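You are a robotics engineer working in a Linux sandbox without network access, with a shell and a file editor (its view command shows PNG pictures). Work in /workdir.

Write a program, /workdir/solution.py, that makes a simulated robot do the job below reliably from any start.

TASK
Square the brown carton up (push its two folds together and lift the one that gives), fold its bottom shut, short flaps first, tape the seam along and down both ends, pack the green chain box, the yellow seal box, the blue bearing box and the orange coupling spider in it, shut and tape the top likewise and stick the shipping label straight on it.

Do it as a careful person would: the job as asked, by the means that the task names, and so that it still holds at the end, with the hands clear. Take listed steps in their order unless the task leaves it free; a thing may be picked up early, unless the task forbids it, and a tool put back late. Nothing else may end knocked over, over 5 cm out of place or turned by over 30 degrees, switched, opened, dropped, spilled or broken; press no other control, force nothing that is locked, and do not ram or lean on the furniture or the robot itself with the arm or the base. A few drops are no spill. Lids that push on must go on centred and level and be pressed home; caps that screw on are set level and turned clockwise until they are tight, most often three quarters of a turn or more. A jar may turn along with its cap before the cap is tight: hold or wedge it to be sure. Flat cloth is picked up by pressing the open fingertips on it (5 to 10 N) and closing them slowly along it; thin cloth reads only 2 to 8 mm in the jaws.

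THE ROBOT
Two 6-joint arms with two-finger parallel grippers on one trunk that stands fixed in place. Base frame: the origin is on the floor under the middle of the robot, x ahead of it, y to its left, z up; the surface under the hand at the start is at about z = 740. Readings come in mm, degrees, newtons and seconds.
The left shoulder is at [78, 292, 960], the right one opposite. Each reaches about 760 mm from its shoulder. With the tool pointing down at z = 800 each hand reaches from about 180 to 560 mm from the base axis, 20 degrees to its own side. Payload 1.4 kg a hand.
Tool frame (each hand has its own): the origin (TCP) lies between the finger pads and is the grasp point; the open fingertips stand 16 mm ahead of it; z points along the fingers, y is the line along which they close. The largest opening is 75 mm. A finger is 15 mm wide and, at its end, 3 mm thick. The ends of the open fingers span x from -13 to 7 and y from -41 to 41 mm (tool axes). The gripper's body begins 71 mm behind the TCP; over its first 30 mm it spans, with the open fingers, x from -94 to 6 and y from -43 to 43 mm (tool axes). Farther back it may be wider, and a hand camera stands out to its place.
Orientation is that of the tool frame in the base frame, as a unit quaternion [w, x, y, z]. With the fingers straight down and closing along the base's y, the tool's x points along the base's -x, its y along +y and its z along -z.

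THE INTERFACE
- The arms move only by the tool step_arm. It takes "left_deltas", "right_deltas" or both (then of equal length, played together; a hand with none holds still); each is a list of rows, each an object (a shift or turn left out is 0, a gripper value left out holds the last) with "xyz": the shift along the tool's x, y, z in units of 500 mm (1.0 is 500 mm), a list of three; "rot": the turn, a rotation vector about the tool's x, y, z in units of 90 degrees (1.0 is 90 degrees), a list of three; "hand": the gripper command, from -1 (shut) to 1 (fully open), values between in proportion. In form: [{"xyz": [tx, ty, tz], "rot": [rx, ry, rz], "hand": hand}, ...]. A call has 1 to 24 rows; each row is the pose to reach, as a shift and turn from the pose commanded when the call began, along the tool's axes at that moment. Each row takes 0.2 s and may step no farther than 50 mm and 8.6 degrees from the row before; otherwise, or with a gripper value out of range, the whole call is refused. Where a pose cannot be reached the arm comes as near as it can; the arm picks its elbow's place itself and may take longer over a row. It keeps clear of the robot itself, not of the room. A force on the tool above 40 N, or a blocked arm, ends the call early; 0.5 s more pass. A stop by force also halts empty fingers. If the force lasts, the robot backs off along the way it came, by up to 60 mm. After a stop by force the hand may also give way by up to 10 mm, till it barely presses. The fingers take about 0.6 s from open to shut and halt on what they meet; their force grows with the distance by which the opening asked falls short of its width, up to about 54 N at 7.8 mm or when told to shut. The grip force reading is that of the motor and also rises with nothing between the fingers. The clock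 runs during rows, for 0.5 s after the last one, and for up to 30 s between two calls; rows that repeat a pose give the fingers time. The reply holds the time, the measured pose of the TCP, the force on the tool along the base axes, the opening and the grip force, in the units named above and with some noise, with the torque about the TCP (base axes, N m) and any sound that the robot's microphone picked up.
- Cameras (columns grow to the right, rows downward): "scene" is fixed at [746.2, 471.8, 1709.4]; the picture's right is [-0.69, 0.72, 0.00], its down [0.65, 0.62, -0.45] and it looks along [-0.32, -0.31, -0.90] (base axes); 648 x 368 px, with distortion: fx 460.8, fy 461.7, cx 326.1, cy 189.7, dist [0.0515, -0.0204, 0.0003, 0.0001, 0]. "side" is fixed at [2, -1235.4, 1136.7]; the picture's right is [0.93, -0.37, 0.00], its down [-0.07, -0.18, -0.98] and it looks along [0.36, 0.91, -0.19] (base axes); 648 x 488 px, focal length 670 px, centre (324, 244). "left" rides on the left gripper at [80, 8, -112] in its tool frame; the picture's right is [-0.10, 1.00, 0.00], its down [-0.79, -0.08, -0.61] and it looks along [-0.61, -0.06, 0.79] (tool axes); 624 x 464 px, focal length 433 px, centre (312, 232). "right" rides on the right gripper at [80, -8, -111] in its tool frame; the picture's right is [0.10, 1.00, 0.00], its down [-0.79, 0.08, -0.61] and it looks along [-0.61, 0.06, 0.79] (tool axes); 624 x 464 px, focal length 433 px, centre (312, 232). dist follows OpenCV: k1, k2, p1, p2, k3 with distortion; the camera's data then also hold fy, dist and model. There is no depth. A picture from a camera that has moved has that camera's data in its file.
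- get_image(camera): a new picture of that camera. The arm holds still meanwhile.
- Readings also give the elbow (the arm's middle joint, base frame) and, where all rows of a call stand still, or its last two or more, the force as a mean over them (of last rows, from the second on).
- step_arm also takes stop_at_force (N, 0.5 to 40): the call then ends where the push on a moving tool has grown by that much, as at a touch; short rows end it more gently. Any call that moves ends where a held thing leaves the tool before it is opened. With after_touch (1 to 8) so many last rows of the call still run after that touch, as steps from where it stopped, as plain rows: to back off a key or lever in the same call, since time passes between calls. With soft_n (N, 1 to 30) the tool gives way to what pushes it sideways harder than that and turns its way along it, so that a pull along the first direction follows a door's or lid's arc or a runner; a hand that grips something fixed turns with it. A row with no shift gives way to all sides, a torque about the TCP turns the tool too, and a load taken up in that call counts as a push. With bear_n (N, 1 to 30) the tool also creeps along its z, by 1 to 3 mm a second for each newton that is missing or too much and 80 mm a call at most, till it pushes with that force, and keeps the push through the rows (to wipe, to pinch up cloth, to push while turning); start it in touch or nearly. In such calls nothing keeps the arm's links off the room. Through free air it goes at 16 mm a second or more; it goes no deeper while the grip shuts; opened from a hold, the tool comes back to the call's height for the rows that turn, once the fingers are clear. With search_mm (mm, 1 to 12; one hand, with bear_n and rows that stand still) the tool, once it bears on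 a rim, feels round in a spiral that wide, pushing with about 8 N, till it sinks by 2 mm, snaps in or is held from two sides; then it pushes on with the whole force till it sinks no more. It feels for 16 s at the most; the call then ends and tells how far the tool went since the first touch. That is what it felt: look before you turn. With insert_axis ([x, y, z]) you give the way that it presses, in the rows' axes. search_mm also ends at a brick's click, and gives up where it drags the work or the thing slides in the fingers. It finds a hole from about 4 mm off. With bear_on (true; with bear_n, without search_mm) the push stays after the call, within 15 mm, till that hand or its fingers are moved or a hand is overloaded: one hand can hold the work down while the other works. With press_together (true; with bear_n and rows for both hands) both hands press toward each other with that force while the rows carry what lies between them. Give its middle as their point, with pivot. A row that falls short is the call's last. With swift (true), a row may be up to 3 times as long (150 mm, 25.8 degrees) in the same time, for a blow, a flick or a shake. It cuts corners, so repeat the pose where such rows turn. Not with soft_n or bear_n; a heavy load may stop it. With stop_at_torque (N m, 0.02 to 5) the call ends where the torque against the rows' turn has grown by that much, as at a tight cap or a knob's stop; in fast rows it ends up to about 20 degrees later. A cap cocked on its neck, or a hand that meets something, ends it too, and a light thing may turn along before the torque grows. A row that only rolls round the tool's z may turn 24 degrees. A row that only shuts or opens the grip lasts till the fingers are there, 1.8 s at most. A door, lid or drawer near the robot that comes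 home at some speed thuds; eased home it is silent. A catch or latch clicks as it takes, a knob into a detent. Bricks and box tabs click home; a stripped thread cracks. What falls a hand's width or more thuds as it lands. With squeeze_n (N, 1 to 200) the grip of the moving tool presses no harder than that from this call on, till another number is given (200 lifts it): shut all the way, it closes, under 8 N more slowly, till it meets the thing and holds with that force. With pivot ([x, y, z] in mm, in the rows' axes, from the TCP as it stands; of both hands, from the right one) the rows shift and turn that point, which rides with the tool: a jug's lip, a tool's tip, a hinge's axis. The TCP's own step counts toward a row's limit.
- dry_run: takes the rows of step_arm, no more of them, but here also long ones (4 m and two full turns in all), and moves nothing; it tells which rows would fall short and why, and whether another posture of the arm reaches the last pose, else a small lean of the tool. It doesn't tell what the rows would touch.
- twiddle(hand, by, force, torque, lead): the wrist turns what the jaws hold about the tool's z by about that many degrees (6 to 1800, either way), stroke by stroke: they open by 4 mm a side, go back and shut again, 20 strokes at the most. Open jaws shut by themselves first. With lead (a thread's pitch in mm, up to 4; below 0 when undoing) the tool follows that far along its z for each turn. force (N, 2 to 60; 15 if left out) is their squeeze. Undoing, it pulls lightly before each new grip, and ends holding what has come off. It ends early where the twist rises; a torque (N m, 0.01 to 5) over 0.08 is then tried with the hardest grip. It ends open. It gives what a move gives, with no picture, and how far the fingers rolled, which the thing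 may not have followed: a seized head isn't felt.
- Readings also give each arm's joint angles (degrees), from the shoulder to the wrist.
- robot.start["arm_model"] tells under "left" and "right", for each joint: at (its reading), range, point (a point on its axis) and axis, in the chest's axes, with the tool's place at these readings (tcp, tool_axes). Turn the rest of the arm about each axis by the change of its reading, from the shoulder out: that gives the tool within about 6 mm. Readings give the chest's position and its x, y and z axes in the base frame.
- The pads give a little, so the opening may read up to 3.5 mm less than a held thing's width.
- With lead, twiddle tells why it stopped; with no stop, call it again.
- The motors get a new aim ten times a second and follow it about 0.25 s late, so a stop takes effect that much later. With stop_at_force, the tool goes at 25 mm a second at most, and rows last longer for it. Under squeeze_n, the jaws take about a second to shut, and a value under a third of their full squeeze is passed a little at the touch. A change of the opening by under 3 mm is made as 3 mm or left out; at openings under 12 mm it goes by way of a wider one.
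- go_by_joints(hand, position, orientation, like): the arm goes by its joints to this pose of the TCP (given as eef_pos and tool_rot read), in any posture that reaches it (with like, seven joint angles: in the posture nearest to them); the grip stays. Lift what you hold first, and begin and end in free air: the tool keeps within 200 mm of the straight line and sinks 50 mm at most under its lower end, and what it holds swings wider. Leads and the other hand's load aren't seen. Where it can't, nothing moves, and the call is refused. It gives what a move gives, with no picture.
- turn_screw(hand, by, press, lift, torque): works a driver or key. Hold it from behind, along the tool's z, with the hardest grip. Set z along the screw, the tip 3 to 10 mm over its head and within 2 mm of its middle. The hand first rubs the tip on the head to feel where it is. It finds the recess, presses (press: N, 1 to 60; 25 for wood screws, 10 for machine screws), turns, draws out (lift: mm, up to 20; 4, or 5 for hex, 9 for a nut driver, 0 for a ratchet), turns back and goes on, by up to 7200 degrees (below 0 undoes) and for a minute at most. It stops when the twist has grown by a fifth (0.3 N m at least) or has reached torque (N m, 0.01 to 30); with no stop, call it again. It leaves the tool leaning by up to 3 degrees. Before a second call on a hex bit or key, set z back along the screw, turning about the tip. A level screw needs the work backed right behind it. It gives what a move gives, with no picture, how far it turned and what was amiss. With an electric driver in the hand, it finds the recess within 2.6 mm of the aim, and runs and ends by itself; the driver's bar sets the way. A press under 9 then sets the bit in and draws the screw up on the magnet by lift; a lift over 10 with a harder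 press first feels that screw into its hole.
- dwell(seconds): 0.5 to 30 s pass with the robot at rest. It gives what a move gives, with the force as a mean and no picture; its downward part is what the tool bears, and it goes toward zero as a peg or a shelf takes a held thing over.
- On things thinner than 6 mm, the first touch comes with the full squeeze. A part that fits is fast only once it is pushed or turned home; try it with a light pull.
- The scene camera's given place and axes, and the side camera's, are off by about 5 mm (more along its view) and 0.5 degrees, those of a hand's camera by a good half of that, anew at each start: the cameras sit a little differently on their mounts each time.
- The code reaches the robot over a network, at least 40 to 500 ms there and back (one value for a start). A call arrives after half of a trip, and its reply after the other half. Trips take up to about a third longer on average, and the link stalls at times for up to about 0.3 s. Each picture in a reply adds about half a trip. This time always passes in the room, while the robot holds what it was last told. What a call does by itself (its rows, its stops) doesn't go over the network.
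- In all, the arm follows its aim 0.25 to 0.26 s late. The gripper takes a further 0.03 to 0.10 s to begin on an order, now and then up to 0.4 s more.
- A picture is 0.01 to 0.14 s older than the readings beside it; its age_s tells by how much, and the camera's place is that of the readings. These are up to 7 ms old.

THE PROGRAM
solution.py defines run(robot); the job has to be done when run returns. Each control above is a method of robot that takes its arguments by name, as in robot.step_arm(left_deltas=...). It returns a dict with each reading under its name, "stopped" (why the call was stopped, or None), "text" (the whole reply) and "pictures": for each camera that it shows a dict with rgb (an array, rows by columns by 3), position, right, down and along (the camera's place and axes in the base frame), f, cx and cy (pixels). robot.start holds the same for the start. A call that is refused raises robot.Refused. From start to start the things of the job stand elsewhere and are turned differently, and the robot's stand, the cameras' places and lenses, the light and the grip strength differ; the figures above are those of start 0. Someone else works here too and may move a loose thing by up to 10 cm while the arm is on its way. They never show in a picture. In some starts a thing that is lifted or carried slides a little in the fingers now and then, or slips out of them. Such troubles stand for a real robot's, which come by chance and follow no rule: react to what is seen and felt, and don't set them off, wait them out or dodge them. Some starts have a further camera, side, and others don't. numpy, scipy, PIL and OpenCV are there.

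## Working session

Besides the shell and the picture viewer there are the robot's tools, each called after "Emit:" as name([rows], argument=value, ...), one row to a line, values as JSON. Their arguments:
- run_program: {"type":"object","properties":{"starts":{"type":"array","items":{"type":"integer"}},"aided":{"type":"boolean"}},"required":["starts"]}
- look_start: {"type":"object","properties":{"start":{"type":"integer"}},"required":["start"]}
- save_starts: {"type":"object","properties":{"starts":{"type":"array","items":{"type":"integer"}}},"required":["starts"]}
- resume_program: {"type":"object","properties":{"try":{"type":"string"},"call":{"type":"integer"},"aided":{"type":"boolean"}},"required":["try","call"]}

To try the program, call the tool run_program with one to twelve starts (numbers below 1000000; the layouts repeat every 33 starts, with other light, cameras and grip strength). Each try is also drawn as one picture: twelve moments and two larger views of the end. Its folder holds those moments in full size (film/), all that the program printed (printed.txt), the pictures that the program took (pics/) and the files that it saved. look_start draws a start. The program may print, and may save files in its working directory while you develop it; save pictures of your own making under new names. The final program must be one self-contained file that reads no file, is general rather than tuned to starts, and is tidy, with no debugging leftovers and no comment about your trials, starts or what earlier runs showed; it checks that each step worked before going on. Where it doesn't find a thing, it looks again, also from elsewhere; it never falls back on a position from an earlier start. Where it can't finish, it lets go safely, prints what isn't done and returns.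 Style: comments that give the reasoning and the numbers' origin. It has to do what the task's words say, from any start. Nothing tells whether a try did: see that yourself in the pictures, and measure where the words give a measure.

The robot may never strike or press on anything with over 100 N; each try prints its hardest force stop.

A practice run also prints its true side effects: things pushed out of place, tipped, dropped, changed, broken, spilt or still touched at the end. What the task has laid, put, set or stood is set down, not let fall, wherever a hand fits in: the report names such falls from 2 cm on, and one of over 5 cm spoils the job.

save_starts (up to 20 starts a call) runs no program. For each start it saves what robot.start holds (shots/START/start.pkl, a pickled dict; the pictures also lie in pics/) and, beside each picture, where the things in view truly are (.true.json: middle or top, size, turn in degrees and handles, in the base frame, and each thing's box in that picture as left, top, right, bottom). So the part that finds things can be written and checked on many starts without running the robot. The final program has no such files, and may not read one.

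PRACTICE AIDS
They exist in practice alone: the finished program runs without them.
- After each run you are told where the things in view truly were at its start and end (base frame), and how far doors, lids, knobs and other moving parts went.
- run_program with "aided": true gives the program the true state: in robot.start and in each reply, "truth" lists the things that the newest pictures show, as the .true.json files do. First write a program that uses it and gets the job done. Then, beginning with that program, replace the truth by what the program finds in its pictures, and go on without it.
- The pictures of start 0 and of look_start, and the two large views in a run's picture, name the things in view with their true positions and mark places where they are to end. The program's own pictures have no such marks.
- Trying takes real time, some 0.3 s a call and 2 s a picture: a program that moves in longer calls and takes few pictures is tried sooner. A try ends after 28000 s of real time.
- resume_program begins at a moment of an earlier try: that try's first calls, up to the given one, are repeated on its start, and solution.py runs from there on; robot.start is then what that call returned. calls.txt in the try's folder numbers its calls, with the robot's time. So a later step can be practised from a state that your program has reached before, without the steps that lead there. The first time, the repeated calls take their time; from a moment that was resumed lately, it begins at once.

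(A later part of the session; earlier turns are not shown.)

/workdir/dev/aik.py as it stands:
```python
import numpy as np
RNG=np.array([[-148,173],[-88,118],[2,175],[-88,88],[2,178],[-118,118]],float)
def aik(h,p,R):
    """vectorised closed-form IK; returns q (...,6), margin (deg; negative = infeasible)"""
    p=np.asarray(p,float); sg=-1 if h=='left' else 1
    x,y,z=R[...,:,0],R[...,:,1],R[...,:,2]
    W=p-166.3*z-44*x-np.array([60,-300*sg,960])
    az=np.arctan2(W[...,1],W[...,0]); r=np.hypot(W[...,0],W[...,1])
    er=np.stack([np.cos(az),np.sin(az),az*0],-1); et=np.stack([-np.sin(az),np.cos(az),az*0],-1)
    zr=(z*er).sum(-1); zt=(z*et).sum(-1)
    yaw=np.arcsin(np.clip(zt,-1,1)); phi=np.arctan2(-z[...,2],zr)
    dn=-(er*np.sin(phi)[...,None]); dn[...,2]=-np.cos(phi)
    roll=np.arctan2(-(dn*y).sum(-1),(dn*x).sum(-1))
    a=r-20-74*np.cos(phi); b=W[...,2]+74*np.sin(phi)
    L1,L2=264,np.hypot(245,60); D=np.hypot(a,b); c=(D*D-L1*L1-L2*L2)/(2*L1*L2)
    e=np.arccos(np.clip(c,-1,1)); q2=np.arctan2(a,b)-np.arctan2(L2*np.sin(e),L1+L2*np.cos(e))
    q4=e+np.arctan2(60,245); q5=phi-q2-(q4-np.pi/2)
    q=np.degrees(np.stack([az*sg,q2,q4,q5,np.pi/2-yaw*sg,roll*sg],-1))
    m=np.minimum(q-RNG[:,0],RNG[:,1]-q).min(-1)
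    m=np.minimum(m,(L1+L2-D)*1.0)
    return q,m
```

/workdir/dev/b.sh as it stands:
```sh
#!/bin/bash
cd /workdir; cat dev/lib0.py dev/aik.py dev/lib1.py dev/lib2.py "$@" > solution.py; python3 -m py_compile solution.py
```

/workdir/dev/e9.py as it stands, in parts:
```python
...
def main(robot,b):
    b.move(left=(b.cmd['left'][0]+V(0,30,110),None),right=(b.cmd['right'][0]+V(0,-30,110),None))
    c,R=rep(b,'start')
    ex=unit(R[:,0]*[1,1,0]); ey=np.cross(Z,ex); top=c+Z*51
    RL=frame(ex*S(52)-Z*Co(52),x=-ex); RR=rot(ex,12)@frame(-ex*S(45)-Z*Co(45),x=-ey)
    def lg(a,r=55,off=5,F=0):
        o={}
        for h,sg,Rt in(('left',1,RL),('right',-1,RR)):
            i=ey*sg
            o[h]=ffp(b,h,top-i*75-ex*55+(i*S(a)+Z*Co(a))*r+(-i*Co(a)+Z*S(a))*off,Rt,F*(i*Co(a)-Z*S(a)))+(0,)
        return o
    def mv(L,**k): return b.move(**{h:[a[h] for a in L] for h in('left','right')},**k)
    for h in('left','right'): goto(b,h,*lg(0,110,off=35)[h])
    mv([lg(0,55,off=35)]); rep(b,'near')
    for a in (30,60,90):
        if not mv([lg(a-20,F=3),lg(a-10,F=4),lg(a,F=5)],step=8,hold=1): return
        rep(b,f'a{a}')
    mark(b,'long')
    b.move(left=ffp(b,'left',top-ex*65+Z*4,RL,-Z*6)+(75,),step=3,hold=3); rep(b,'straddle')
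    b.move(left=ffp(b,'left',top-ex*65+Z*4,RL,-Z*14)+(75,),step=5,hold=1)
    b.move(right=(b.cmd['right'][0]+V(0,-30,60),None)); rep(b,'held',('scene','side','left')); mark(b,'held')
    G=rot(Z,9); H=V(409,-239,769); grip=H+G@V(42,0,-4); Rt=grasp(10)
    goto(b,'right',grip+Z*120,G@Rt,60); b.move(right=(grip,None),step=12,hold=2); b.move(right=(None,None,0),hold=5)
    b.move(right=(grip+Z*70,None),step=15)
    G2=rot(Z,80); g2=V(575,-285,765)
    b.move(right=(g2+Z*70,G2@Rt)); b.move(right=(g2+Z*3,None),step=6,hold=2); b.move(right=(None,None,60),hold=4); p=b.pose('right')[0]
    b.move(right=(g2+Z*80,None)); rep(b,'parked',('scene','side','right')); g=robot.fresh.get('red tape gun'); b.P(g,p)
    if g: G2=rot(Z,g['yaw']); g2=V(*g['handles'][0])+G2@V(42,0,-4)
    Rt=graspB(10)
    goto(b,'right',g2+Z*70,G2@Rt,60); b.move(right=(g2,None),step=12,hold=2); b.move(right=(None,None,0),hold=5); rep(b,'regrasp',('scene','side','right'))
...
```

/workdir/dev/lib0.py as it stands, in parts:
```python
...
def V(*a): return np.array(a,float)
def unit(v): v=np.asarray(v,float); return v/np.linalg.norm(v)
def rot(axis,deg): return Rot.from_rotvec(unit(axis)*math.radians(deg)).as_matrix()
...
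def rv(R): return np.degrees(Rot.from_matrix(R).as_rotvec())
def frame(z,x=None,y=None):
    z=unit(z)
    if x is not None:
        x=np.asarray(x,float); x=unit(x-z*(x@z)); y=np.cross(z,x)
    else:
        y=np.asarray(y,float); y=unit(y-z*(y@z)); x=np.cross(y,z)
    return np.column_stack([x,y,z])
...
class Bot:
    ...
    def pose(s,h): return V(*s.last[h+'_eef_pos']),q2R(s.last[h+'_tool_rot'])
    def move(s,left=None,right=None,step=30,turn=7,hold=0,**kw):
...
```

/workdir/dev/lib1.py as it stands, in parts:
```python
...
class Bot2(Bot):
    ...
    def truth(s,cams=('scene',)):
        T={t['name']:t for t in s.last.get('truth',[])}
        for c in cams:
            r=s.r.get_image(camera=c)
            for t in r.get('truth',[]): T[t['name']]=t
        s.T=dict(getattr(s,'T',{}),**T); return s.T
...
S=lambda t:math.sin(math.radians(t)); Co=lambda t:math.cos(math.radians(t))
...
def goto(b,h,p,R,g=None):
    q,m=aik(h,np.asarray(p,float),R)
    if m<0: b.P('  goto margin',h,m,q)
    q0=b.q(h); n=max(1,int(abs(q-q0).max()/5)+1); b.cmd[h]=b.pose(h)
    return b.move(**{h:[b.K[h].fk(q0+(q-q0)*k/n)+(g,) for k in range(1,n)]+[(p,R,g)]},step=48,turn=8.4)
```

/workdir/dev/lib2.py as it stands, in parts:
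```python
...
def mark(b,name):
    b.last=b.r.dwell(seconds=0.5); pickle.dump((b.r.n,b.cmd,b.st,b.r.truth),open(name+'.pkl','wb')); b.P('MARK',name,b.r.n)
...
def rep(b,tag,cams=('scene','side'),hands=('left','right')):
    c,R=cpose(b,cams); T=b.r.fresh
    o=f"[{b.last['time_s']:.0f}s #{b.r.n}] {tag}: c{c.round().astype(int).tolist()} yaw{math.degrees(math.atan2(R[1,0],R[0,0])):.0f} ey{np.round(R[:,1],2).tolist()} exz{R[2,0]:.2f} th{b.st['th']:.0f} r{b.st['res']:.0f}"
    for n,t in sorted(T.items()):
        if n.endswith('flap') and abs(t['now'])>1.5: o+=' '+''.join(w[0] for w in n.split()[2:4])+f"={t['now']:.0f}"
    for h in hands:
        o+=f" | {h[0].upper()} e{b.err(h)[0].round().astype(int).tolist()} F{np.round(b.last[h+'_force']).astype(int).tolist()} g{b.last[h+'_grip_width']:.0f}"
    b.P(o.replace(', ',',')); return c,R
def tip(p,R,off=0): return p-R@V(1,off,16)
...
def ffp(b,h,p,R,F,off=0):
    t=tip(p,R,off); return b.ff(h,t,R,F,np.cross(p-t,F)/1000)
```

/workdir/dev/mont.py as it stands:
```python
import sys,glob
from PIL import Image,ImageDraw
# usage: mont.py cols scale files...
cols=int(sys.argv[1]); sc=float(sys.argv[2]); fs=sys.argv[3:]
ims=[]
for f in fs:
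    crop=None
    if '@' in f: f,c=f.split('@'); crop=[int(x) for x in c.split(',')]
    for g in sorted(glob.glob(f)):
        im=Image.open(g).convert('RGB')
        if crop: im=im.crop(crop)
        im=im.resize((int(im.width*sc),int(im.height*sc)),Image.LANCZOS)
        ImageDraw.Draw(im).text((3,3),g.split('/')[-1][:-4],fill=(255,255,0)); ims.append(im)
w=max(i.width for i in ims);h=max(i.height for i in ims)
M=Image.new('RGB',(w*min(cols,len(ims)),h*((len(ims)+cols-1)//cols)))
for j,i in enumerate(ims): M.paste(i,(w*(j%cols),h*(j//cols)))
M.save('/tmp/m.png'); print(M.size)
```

Emit:
resume_program(try="020_start1", call=204, aided=true)

```text
start 1: the program ran to its end; ended at 358 s after 49 calls; force stops 0; side effects: sp carton left bottom is still touched; sp gun is still touched; sp carton back bottom is still touched; sp carton front bottom is still touched; picture: runs/021_start1/film.png
truly, at the start (base frame, mm): brown carton middle [352.0, 144.0, 742.0], turned -84.0 degrees; green chain box middle [525.0, 297.0, 752.0], turned -163.0 degrees; brown carton inside top [307.0, 140.0, 818.0], turned -84.0 degrees; yellow seal box middle [315.0, 507.0, 755.0], turned 119.0 degrees; blue bearing box middle [373.0, 340.0, 750.0], turned 1.0 degrees; orange coupling spider middle [498.0, 421.0, 749.0], turned 128.0 degrees; shipping label middle [388.0, -412.0, 815.0], turned -95.0 degrees; brown carton back bottom flap middle [278.0, -14.0, 751.0], turned to 0.0 degrees (shut 90.0, open 0.0); brown carton right bottom flap middle [285.0, -43.0, 744.0], turned to -0.0 degrees (shut 90.0, open 0.0); brown carton back wall middle [366.0, -5.0, 751.0], turned to 178.0 degrees (shut 90.0, open 0.0); brown carton front bottom flap middle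 [263.0, 136.0, 742.0], turned to 0.0 degrees (shut 90.0, open 0.0); brown carton right wall middle [369.0, -35.0, 744.0], turned to 2.0 degrees (shut 90.0, open 0.0); brown carton left bottom flap middle [264.0, 166.0, 748.0], turned to 0.0 degrees (shut 90.0, open 0.0); brown carton left wall middle [349.0, 174.0, 748.0], turned to 2.0 degrees (shut 90.0, open 0.0); brown carton back top flap middle [455.0, 4.0, 751.0], turned to 0.0 degrees (shut 90.0, open 0.0); brown carton right top flap middle [454.0, -27.0, 744.0], turned to -0.0 degrees (shut 90.0, open 0.0)
truly, at the end (base frame, mm): brown carton middle [254.0, 97.0, 893.0], turned -125.0 degrees; green chain box middle [525.0, 297.0, 752.0], turned -163.0 degrees; yellow seal box middle [315.0, 507.0, 755.0], turned 119.0 degrees; blue bearing box middle [374.0, 337.0, 750.0], turned 1.0 degrees; orange coupling spider middle [498.0, 421.0, 749.0], turned 128.0 degrees; shipping label middle [388.0, -412.0, 815.0], turned -95.0 degrees; brown carton left bottom flap middle [361.0, 113.0, 900.0], turned to 130.7 degrees (shut 90.0, open 0.0); brown carton left wall middle [375.0, 137.0, 877.0], turned to 87.4 degrees (shut 90.0, open 0.0); red tape gun middle [515.0, -236.0, 960.0], turned 76.0 degrees; brown carton back wall middle [373.0, 3.0, 868.0], turned to 92.6 degrees (shut 90.0, open 0.0); brown carton back bottom flap middle [386.0, -3.0, 955.0], turned to 1.4 degrees (shut 90.0, open 0.0); brown carton front bottom flap middle [280.0, 81.0, 974.0], turned to 26.3 degrees (shut 90.0, open 0.0); brown carton left top flap middle [363.0, 143.0, 794.0], turned to 0.0 degrees (shut 90.0, open 0.0); brown carton right bottom flap middle [282.0, -10.0, 928.0], turned to 89.4 degrees (shut 90.0, open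 0.0); brown carton back top flap middle [359.0, 10.0, 780.0], turned to 0.5 degrees (shut 90.0, open 0.0); brown carton front top flap middle [241.0, 104.0, 805.0], turned to 0.3 degrees (shut 90.0, open 0.0)
truly, parts that move: brown carton back bottom flap turns from 90 (shut) to 0 (open) degrees: 0 at the start, -1.4 to 17 on the way, 1.4 at the end; brown carton right bottom flap turns from 90 (shut) to 0 (open) degrees: -0 at the start, -0 to 148.8 on the way, 89.4 at the end; brown carton back wall turns from 90 (shut) to 0 (open) degrees: 178 at the start, 88.4 to 178 on the way, 92.6 at the end; brown carton front bottom flap turns from 90 (shut) to 0 (open) degrees: 0 at the start, -1.4 to 31.3 on the way, 26.3 at the end; brown carton right wall turns from 90 (shut) to 0 (open) degrees: 2 at the start, 2 to 91.6 on the way, 87.4 at the end; brown carton left bottom flap turns from 90 (shut) to 0 (open) degrees: 0 at the start, 0 to 158.8 on the way, 130.7 at the end; brown carton left wall turns from 90 (shut) to 0 (open) degrees: 2 at the start, 2 to 91.6 on the way, 87.4 at the end; brown carton back top flap turns from 90 (shut) to 0 (open) degrees: 0 at the start, -1.2 to 0.6 on the way, 0.5 at the end
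```

```bash
cd /workdir && cat runs/021_start1/log.txt | cut -c1-220; python3 dev/mont.py 4 0.8 'runs/021_start1/pics/[1-9]*scene.png@0,0,560,330'
```

```text
  REACH [('right', 'row 3 (row 3: joint 4 at its end (1 is at the shoulder); short by 20.0 mm and 0.0 degrees)')]
[295s #207] start: c[389,-2,866] yaw-91 ey[-0.0,-0.0,-1.0] exz0.00 th87 r1 lb=101 rb=101 | L e[0,0,0] F[0,0,0] g0 | R e[0,0,0] F[-1,0,-1] g0
[302s #212] near: c[389,-2,866] yaw-91 ey[-0.0,-0.0,-1.0] exz0.00 th87 r1 lb=101 rb=101 | L e[-2,-2,3] F[1,1,1] g0 | R e[0,1,-1] F[1,1,0] g0
[306s #215] a30: c[378,-3,866] yaw-98 ey[0.0,-0.0,-1.0] exz-0.00 th92 r1 bb=17 fb=26 lb=95 rb=90 | L e[-26,-5,3] F[-7,1,3] g0 | R e[29,2,6] F[8,0,2] g0
[308s #218] a60: c[314,0,866] yaw-90 ey[0.0,0.0,-1.0] exz-0.00 th87 r1 bb=3 fb=31 lb=95 rb=90 | L e[-4,-4,3] F[0,0,0] g0 | R e[5,1,3] F[0,0,1] g0
[310s #221] a90: c[310,3,866] yaw-96 ey[0.0,0.0,-1.0] exz-0.00 th87 r1 bb=4 fb=31 lb=98 rb=89 | L e[-2,-3,4] F[-1,0,2] g0 | R e[1,1,3] F[1,0,2] g0
MARK long 222
[315s #225] straddle: c[306,62,877] yaw-132 ey[-0.12,0.09,-0.99] exz0.01 th87 r1 bb=2 fb=26 lb=105 rb=89 | L e[-12,-6,5] F[-7,1,2] g74 | R e[7,-2,2] F[3,-3,2] g0
[318s #230] held: c[310,62,881] yaw-132 ey[-0.15,0.09,-0.99] exz0.04 th87 r1 bb=2 fb=26 lb=129 rb=89 | L e[3,-11,10] F[-1,-1,4] g75 | R e[2,1,-1] F[-1,0,-2] g0
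MARK held 231
[339s #242] parked: c[312,54,881] yaw-127 ey[-0.15,0.07,-0.99] exz0.03 th87 r1 fb=26 lb=130 rb=89 | L e[3,-11,10] F[1,-1,3] g75 | R e[-1,2,-1] F[-3,0,-1] g60
{'name': 'red tape gun', 'centre': [571.0, -229.0, 769.0], 'size': [307.0, 125.0, 58.0], 'yaw': 78.0, 'tilt': 0, 'foot_top_z': [740.0, 798.0], 'handles': [[569.0, -324.0, 769.0]]} [ 578.8 -281.6  771.3]
[352s #249] regrasp: c[313,50,880] yaw-125 ey[-0.15,0.08,-0.99] exz0.03 th87 r1 fb=26 lb=130 rb=89 | L e[4,-11,10] F[-1,-1,4] g75 | R e[0,-1,3] F[2,-1,2] g22
[356s #252] lifted: c[313,50,880] yaw-125 ey[-0.15,0.07,-0.99] exz0.03 th87 r1 fb=26 lb=131 rb=89 | L e[4,-11,10] F[1,-1,3] g75 | R e[1,-6,-5] F[-3,1,-5] g22
{'name': 'red tape gun', 'centre': [515.0, -236.0, 960.0], 'size': [307.0, 125.0, 58.0], 'yaw': 76.0, 'tilt': 2, 'foot_top_z': [925.0, 994.0], 'handles': [[509.0, -331.0, 963.0]]} (array([ 518.5, -289.2,  959.8]), array(
       [ 1. , -0.2,  0.1],
       [ 0.1, -0. , -1. ]]))
MARK gun 253
(1792, 792)
```

View /tmp/m.png

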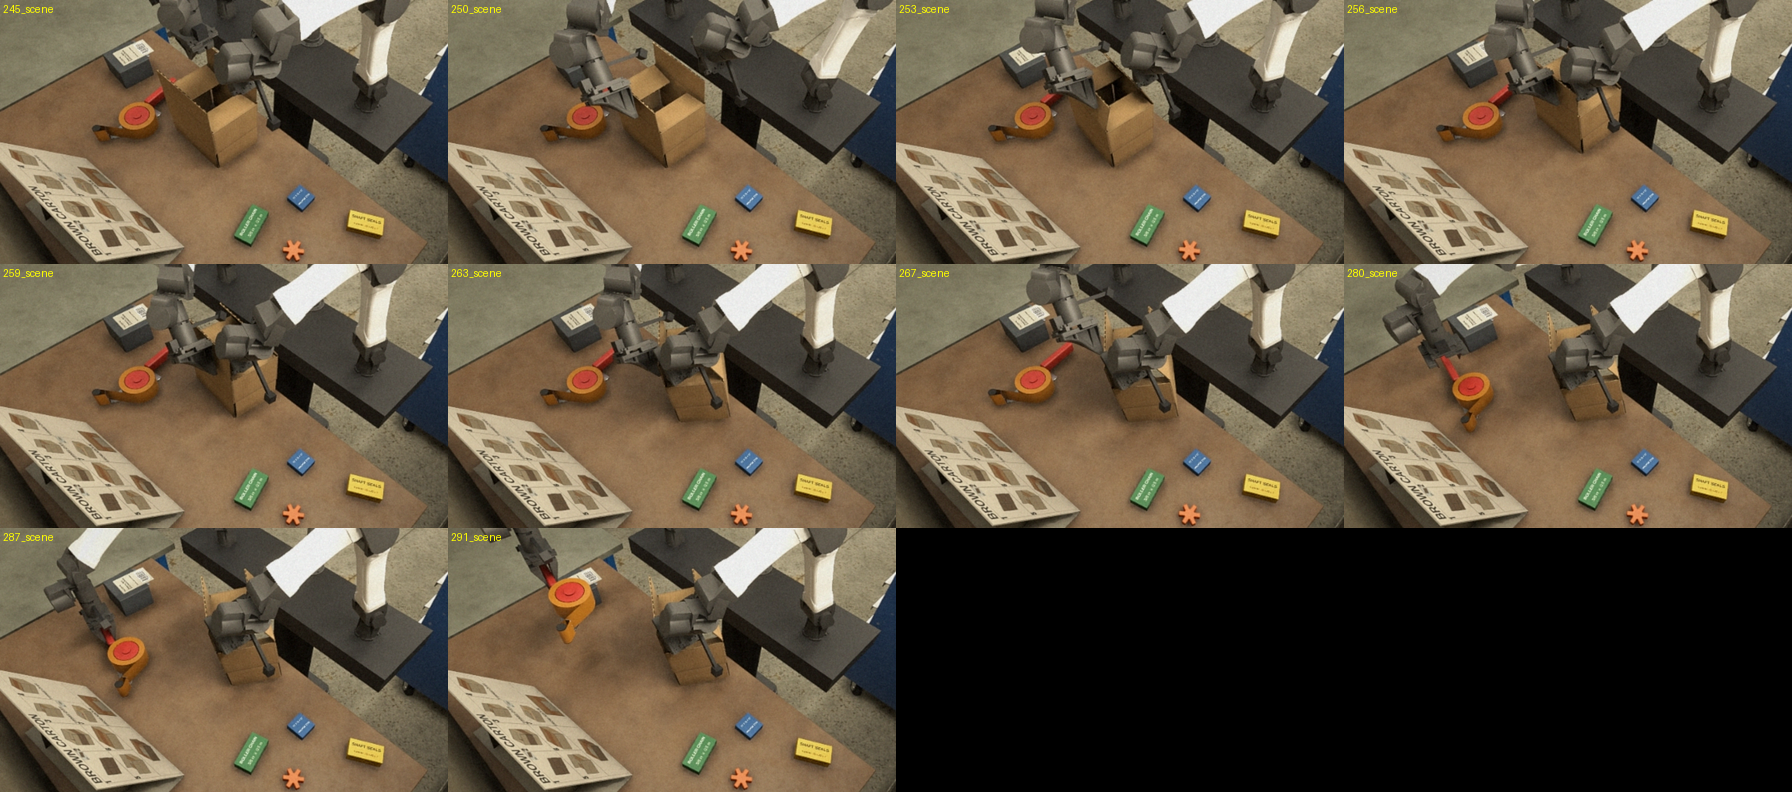

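```bash
cd /workdir
cat >> dev/lib2.py <<'E'
def offs(b,h,lim=50):
    p,R=b.pose(h); dp=b.cmd[h][0]-p; r=rv(b.cmd[h][1]@R.T); k=min(1,lim/max(1e-6,np.linalg.norm(dp)))
    return dp*k,Rot.from_rotvec(np.radians(r*k)).as_matrix()
def servo(b,lim=50,step=8,**W):
    kw={k:W.pop(k) for k in list(W) if k not in('left','right')}; A={}
    for h,w in W.items():
        dp,dR=offs(b,h,lim); A[h]=[(x[0]+dp,dR@x[1])+tuple(x[2:]) for x in (w if isinstance(w,list) else [w])]
    return b.move(**A,step=step,**kw)
def graspB(al): return frame([S(al),0,-Co(al)],x=[Co(al),0,S(al)])
E
python3 - <<'E'
s=open('/workdir/dev/e9.py').read()
s=s.replace("RL=frame(ex*S(52)-Z*Co(52),x=-ex); RR=rot(ex,12)@","u=unit(ex*1.2+ey); RL=frame(u*S(52)-Z*Co(52),x=-u); RR=rot(ex,5)@")
s=s.replace("def lg(a,r=55,","def lg(a,r=52,").replace("o[h]=ffp(b,h,top-i*75-ex*55+(i*S(a)+Z*Co(a))*r+(-i*Co(a)+Z*S(a))*off,Rt,F*(i*Co(a)-Z*S(a)))+(0,)","o[h]=(tip(top-i*75-ex*(45-sg*5)+(i*S(a)+Z*Co(a))*r+(-i*Co(a)+Z*S(a))*off,Rt),Rt,0)")
i=s.index("    for a in (30,60,90)"); j=s.index("    mark(b,'long')")
s=s[:i]+'''    for a in (-8,0,5,10,15,20,25,30,40,50,60,70,80,88):
        if not servo(b,**lg(a)): return
        c1,_=rep(b,f'a{a}',('scene',) if a%20 else ('scene','side'))
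        if np.linalg.norm(c1-c)>40: return
'''+s[j:]
s=s.replace("b.move(left=(b.cmd['left'][0]+V(0,30,110),None),right=(b.cmd['right'][0]+V(0,-30,110),None))","b.move(left=(b.cmd['left'][0]+V(20,0,70),None),right=(b.cmd['right'][0]+V(20,0,70),None))")
s=s.replace("top-ex*65+Z*4,RL,-Z*6","top-ex*55+Z*4,RL,-Z*8").replace("top-ex*65+Z*4,RL,-Z*14","top-ex*55+Z*4,RL,-Z*20")
s=s.replace("mark(b,'held')","mark(b,'held')\n    if min(robot.truth[f'brown carton {k} bottom flap']['now'] for k in('front','back'))<80: return")
open('/workdir/dev/e9.py','w').write(s)
E
dev/b.sh dev/e9.py
```

```text
(no output)
```

Emit:
resume_program(try="020_start1", call=204, aided=true)

```text
start 1: the program ran to its end; ended at 318 s after 34 calls; force stops 0; side effects: sp carton back bottom is still touched; picture: runs/022_start1/film.png
truly, at the start (base frame, mm): brown carton middle [352.0, 144.0, 742.0], turned -84.0 degrees; green chain box middle [525.0, 297.0, 752.0], turned -163.0 degrees; brown carton inside top [307.0, 140.0, 818.0], turned -84.0 degrees; yellow seal box middle [315.0, 507.0, 755.0], turned 119.0 degrees; blue bearing box middle [373.0, 340.0, 750.0], turned 1.0 degrees; orange coupling spider middle [498.0, 421.0, 749.0], turned 128.0 degrees; shipping label middle [388.0, -412.0, 815.0], turned -95.0 degrees; brown carton back bottom flap middle [278.0, -14.0, 751.0], turned to 0.0 degrees (shut 90.0, open 0.0); brown carton right bottom flap middle [285.0, -43.0, 744.0], turned to -0.0 degrees (shut 90.0, open 0.0); brown carton back wall middle [366.0, -5.0, 751.0], turned to 178.0 degrees (shut 90.0, open 0.0); brown carton front bottom flap middle [263.0, 136.0, 742.0], turned to 0.0 degrees (shut 90.0, open 0.0); brown carton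 right wall middle [369.0, -35.0, 744.0], turned to 2.0 degrees (shut 90.0, open 0.0); brown carton left bottom flap middle [264.0, 166.0, 748.0], turned to 0.0 degrees (shut 90.0, open 0.0); brown carton left wall middle [349.0, 174.0, 748.0], turned to 2.0 degrees (shut 90.0, open 0.0); brown carton back top flap middle [455.0, 4.0, 751.0], turned to 0.0 degrees (shut 90.0, open 0.0); brown carton right top flap middle [454.0, -27.0, 744.0], turned to -0.0 degrees (shut 90.0, open 0.0)
truly, at the end (base frame, mm): brown carton middle [360.0, 5.0, 872.0], turned -93.0 degrees; green chain box middle [525.0, 297.0, 752.0], turned -163.0 degrees; brown carton inside top [438.0, 1.0, 913.0], turned -93.0 degrees; yellow seal box middle [315.0, 507.0, 755.0], turned 119.0 degrees; blue bearing box middle [374.0, 337.0, 750.0], turned 1.0 degrees; orange coupling spider middle [498.0, 421.0, 749.0], turned 128.0 degrees; shipping label middle [388.0, -412.0, 815.0], turned -95.0 degrees; brown carton front bottom flap middle [375.0, 5.0, 958.0], turned to 18.5 degrees (shut 90.0, open 0.0); brown carton left bottom flap middle [440.0, 66.0, 912.0], turned to 94.9 degrees (shut 90.0, open 0.0); brown carton back bottom flap middle [488.0, -9.0, 944.0], turned to 45.7 degrees (shut 90.0, open 0.0); brown carton left wall middle [443.0, 104.0, 869.0], turned to 87.4 degrees (shut 90.0, open 0.0); brown carton right bottom flap middle [436.0, -71.0, 916.0], turned to 89.6 degrees (shut 90.0, open 0.0); brown carton back wall middle [513.0, -10.0, 866.0], turned to 92.6 degrees (shut 90.0, open 0.0); brown carton right wall middle [430.0, -109.0, 869.0], turned to 87.4 degrees (shut 90.0, open 0.0); brown carton front top flap middle [356.0, 6.0, 783.0], turned to -0.2 degrees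 (shut 90.0, open 0.0); brown carton left top flap middle [439.0, 105.0, 784.0], turned to 0.0 degrees (shut 90.0, open 0.0)
truly, parts that move: brown carton back bottom flap turns from 90 (shut) to 0 (open) degrees: 0 at the start, -1.4 to 52.9 on the way, 45.7 at the end; brown carton right bottom flap turns from 90 (shut) to 0 (open) degrees: -0 at the start, -0 to 101.1 on the way, 89.6 at the end; brown carton back wall turns from 90 (shut) to 0 (open) degrees: 178 at the start, 91.8 to 178 on the way, 92.6 at the end; brown carton front bottom flap turns from 90 (shut) to 0 (open) degrees: 0 at the start, -1.4 to 42.5 on the way, 18.5 at the end; brown carton right wall turns from 90 (shut) to 0 (open) degrees: 2 at the start, 2 to 88.2 on the way, 87.4 at the end; brown carton left bottom flap turns from 90 (shut) to 0 (open) degrees: 0 at the start, 0 to 101.3 on the way, 94.9 at the end; brown carton left wall turns from 90 (shut) to 0 (open) degrees: 2 at the start, 2 to 88.2 on the way, 87.4 at the end; brown carton back top flap turns from 90 (shut) to 0 (open) degrees: 0 at the start, 0 to 4.6 on the way, 4.6 at the end
```

```bash
cd /workdir && cat runs/022_start1/log.txt | cut -c1-220; python3 dev/mont.py 4 1 'runs/022_start1/pics/[1-9]*side.png@60,60,460,380'
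```

```text
  REACH [('right', 'row 3 (row 3: joint 4 at its end (1 is at the shoulder); short by 22.0 mm and 0.0 degrees)')]
[295s #207] start: c[389,-2,866] yaw-91 ey[-0.0,-0.0,-1.0] exz0.00 th87 r1 lb=101 rb=101 | L e[0,0,0] F[-2,0,0] g0 | R e[0,0,0] F[-3,-2,-1] g0
  goto margin right -18.715153859263523 [24.7 60.3 13.8 78.7 52.4 33.1]
  REACH [('right', "row 17 (row 17: the arm can't take that pose from this posture; short by 25.0 mm and 5.0 degrees)")]
[304s #212] near: c[389,-2,866] yaw-91 ey[-0.0,-0.0,-1.0] exz0.00 th87 r1 lb=101 rb=101 | L e[-1,-1,0] F[0,0,2] g0 | R e[1,1,2] F[0,1,1] g0
[306s #214] a-8: c[389,-2,866] yaw-91 ey[-0.0,0.0,-1.0] exz-0.00 th87 r1 lb=99 rb=99 | L e[-1,1,-2] F[-1,1,0] g0 | R e[2,1,0] F[6,2,0] g0
[307s #217] a0: c[388,-2,867] yaw-91 ey[0.01,0.0,-1.0] exz-0.00 th88 r1 bb=3 fb=2 lb=95 rb=90 | L e[-3,0,-3] F[-1,-1,0] g0 | R e[4,0,-1] F[6,1,0] g0
[308s #219] a5: c[389,-1,868] yaw-92 ey[0.02,-0.0,-1.0] exz0.00 th88 r1 bb=6 fb=4 lb=95 rb=90 | L e[-6,0,-5] F[-2,0,1] g0 | R e[6,1,-1] F[6,2,1] g0
[309s #221] a10: c[389,-2,868] yaw-92 ey[0.01,-0.0,-1.0] exz0.00 th88 r1 bb=8 fb=8 lb=95 rb=90 | L e[-10,1,-7] F[-4,2,0] g0 | R e[11,1,-1] F[8,2,2] g0
[310s #223] a15: c[390,-4,868] yaw-91 ey[0.02,-0.0,-1.0] exz0.00 th87 r1 bb=11 fb=12 lb=95 rb=90 | L e[-13,-1,-9] F[-4,1,3] g0 | R e[17,0,-1] F[8,0,0] g0
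[312s #226] a20: c[390,-3,867] yaw-90 ey[0.01,0.0,-1.0] exz-0.00 th87 r1 bb=13 fb=16 lb=95 rb=90 | L e[-18,-3,-10] F[-8,1,1] g0 | R e[25,1,-2] F[10,2,0] g0
[313s #228] a25: c[385,-4,866] yaw-89 ey[0.0,0.0,-1.0] exz-0.00 th87 r1 bb=15 fb=25 lb=95 rb=90 | L e[-22,-5,-12] F[-6,-2,2] g0 | R e[30,1,-2] F[11,1,1] g0
[314s #230] a30: c[385,-3,866] yaw-90 ey[0.0,0.0,-1.0] exz-0.00 th87 r1 bb=24 fb=31 lb=95 rb=90 | L e[-25,-7,-13] F[-9,-2,2] g0 | R e[32,2,0] F[12,2,2] g0
[315s #233] a40: c[393,-2,867] yaw-90 ey[-0.01,-0.0,-1.0] exz0.00 th87 r1 bb=53 bt=5 fb=41 lb=95 rb=90 | L e[-23,-6,-12] F[-8,0,1] g0 | R e[24,4,3] F[8,1,4] g0
[317s #235] a50: c[421,-2,866] yaw-91 ey[-0.0,-0.0,-1.0] exz0.00 th88 r1 bb=45 fb=31 lb=95 rb=90 | L e[-6,-6,0] F[-4,1,2] g0 | R e[6,5,7] F[2,2,2] g0
[318s #238] a60: c[436,-2,869] yaw-93 ey[-0.04,0.0,-1.0] exz-0.00 th87 r1 bb=46 fb=18 lb=95 rb=90 | L e[2,-1,0] F[-1,1,-1] g0 | R e[2,5,7] F[1,0,5] g0
(1600, 640)
```

View /tmp/m.png

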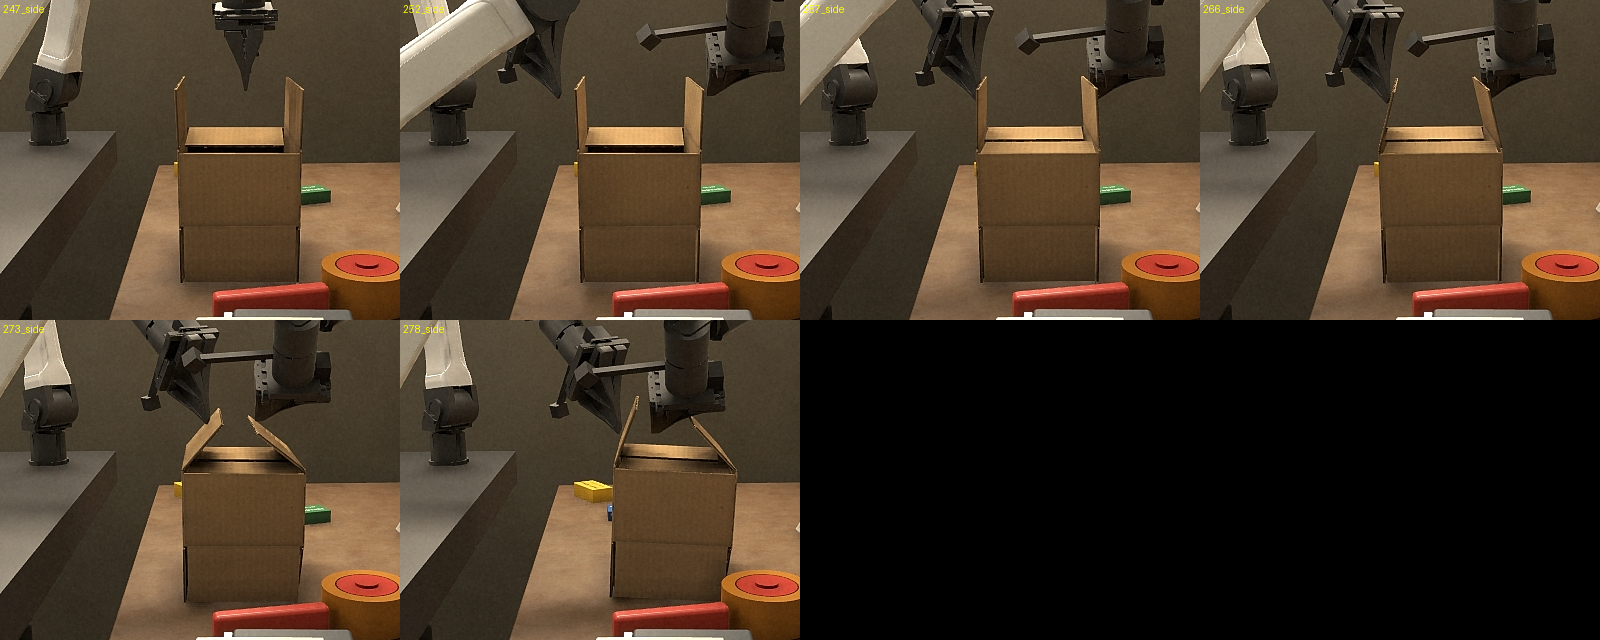

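```bash
cd /workdir
python3 - <<'E'
s=open('/workdir/dev/e9.py').read()
i=s.index("    def lg("); j=s.index("    mark(b,'long')")
s=s[:i]+'''    def lg(a,r=52,off=5,M=0,pit=8):
        o={}; RR=rot(ex,pit)@frame(-ex*S(45)-Z*Co(45),x=-ey)
        for h,sg,Rt in(('left',1,RL),('right',-1,RR)):
            i=ey*sg; al=i*S(a)+Z*Co(a); n=i*Co(a)-Z*S(a)
            o[h]=ffp(b,h,top-i*75-ex*(45-sg*5)+al*r-n*off,Rt,M/r*1000*(n-0.5*Co(a)*al))+(0,)
        return o
    def mv(L,**k): return b.move(**{h:[a[h] for a in L] for h in('left','right')},**k)
    for h in('left','right'): goto(b,h,*lg(0,100,off=30,pit=22)[h])
    mv([lg(0,55,off=25)]); rep(b,'near')
    for a,r,M in ((0,55,.05),(8,53,.25),(16,50,.42),(26,47,.42),(38,44,.36),(50,42,.34),(62,42,.34),(75,42,.34),(88,44,.34)):
        if not mv([lg(a,r,M=M)],step=6): return
        c1,_=rep(b,f'a{a}')
        if np.linalg.norm(c1-c)>40: return
'''+s[j:]
open('/workdir/dev/e9.py','w').write(s)
E
dev/b.sh dev/e9.py
```

```text
(no output)
```

Emit:
resume_program(try="020_start1", call=204, aided=true)

```text
start 1: the program ran to its end; ended at 311 s after 12 calls; force stops 2, the hardest at 52 N; side effects: none; picture: runs/023_start1/film.png
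truly, at the start (base frame, mm): brown carton middle [352.0, 144.0, 742.0], turned -84.0 degrees; green chain box middle [525.0, 297.0, 752.0], turned -163.0 degrees; brown carton inside top [307.0, 140.0, 818.0], turned -84.0 degrees; yellow seal box middle [315.0, 507.0, 755.0], turned 119.0 degrees; blue bearing box middle [373.0, 340.0, 750.0], turned 1.0 degrees; orange coupling spider middle [498.0, 421.0, 749.0], turned 128.0 degrees; shipping label middle [388.0, -412.0, 815.0], turned -95.0 degrees; brown carton back bottom flap middle [278.0, -14.0, 751.0], turned to 0.0 degrees (shut 90.0, open 0.0); brown carton right bottom flap middle [285.0, -43.0, 744.0], turned to -0.0 degrees (shut 90.0, open 0.0); brown carton back wall middle [366.0, -5.0, 751.0], turned to 178.0 degrees (shut 90.0, open 0.0); brown carton front bottom flap middle [263.0, 136.0, 742.0], turned to 0.0 degrees (shut 90.0, open 0.0); brown carton right wall middle [369.0, -35.0, 744.0], turned to 2.0 degrees (shut 90.0, open 0.0); brown carton left bottom flap middle [264.0, 166.0, 748.0], turned to 0.0 degrees (shut 90.0, open 0.0); brown carton left wall middle [349.0, 174.0, 748.0], turned to 2.0 degrees (shut 90.0, open 0.0); brown carton back top flap middle [455.0, 4.0, 751.0], turned to 0.0 degrees (shut 90.0, open 0.0); brown carton right top flap middle [454.0, -27.0, 744.0], turned to -0.0 degrees (shut 90.0, open 0.0)
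truly, at the end (base frame, mm): brown carton middle [326.0, 40.0, 895.0], turned -86.0 degrees; green chain box middle [525.0, 297.0, 752.0], turned -163.0 degrees; yellow seal box middle [315.0, 507.0, 755.0], turned 119.0 degrees; blue bearing box middle [374.0, 337.0, 750.0], turned 1.0 degrees; orange coupling spider middle [498.0, 421.0, 749.0], turned 128.0 degrees; shipping label middle [388.0, -412.0, 815.0], turned -95.0 degrees; brown carton front bottom flap middle [415.0, 46.0, 896.0], turned to -1.0 degrees (shut 90.0, open 0.0); brown carton front top flap middle [237.0, 35.0, 895.0], turned to 0.2 degrees (shut 90.0, open 0.0); brown carton left bottom flap middle [366.0, 109.0, 820.0], turned to 93.7 degrees (shut 90.0, open 0.0); brown carton left wall middle [320.0, 144.0, 818.0], turned to 87.4 degrees (shut 90.0, open 0.0); brown carton right bottom flap middle [378.0, -29.0, 817.0], turned to 89.3 degrees (shut 90.0, open 0.0); brown carton left top flap middle [235.0, 138.0, 818.0], turned to 1.3 degrees (shut 90.0, open 0.0); brown carton right wall middle [333.0, -70.0, 818.0], turned to 87.4 degrees (shut 90.0, open 0.0); brown carton right top flap middle [248.0, -75.0, 819.0], turned to -0.4 degrees (shut 90.0, open 0.0); brown carton back bottom flap middle [415.0, 39.0, 743.0], turned to 1.3 degrees (shut 90.0, open 0.0); brown carton back wall middle [326.0, 34.0, 742.0], turned to 92.6 degrees (shut 90.0, open 0.0)
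truly, parts that move: brown carton back bottom flap turns from 90 (shut) to 0 (open) degrees: 0 at the start, -1.4 to 1.3 on the way, 1.3 at the end; brown carton right bottom flap turns from 90 (shut) to 0 (open) degrees: -0 at the start, -0 to 113.6 on the way, 89.3 at the end; brown carton back wall turns from 90 (shut) to 0 (open) degrees: 178 at the start, 92.3 to 178 on the way, 92.6 at the end; brown carton front bottom flap turns from 90 (shut) to 0 (open) degrees: 0 at the start, -1.7 to 0 on the way, -1 at the end; brown carton right wall turns from 90 (shut) to 0 (open) degrees: 2 at the start, 2 to 87.7 on the way, 87.4 at the end; brown carton left bottom flap turns from 90 (shut) to 0 (open) degrees: 0 at the start, 0 to 119.6 on the way, 93.7 at the end; brown carton left wall turns from 90 (shut) to 0 (open) degrees: 2 at the start, 2 to 87.7 on the way, 87.4 at the end; brown carton back top flap turns from 90 (shut) to 0 (open) degrees: 0 at the start, 0 to 9.5 on the way, 1.7 at the end
```

```bash
cd /workdir && cat runs/023_start1/log.txt | cut -c1-220; python3 dev/mont.py 6 0.9 'runs/023_start1/pics/[1-9]*side.png@120,60,420,380'
```

```text
  REACH [('right', 'row 3 (row 3: joint 4 at its end (1 is at the shoulder); short by 22.0 mm and 0.0 degrees)')]
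[295s #207] start: c[389,-2,866] yaw-91 ey[-0.0,-0.0,-1.0] exz0.00 th87 r1 lb=101 rb=101 | L e[0,0,0] F[-2,0,0] g0 | R e[0,0,0] F[-3,-2,-1] g0
  ff unreachable right [ 491.4   34.8 1028.1] 457.9533743305796 66.93387031040616
  ff unreachable right [ 491.4   34.8 1028.1] 457.9533743305796 66.93387031040616
  STOP stopped in row 10 (right hand): the force on the tool passed its limit at 52 N (the readings are from after the stop); the commanded pose is now the measured one
  ff unreachable right [489.1  34.9 983.6] 403.39092668062096 55.83607158618412
  STOP stopped in row 4 (right hand): the force on the tool passed its limit at 45 N (the readings are from after the stop); the commanded pose is now the measured one
[304s #212] near: c[375,5,852] yaw-108 ey[-0.9,0.3,-0.32] exz-0.00 th87 r15 bt=2 fb=-2 lb=97 rb=91 | L e[0,0,0] F[-1,0,0] g0 | R e[0,0,0] F[4,3,0] g0
[311s #216] a0: c[326,37,818] yaw-86 ey[-1.0,-0.06,-0.0] exz0.00 th87 r1 lb=94 rb=89 | L e[0,1,0] F[0,-1,1] g0 | R e[-1,0,-4] F[4,2,1] g0
(810, 288)
```

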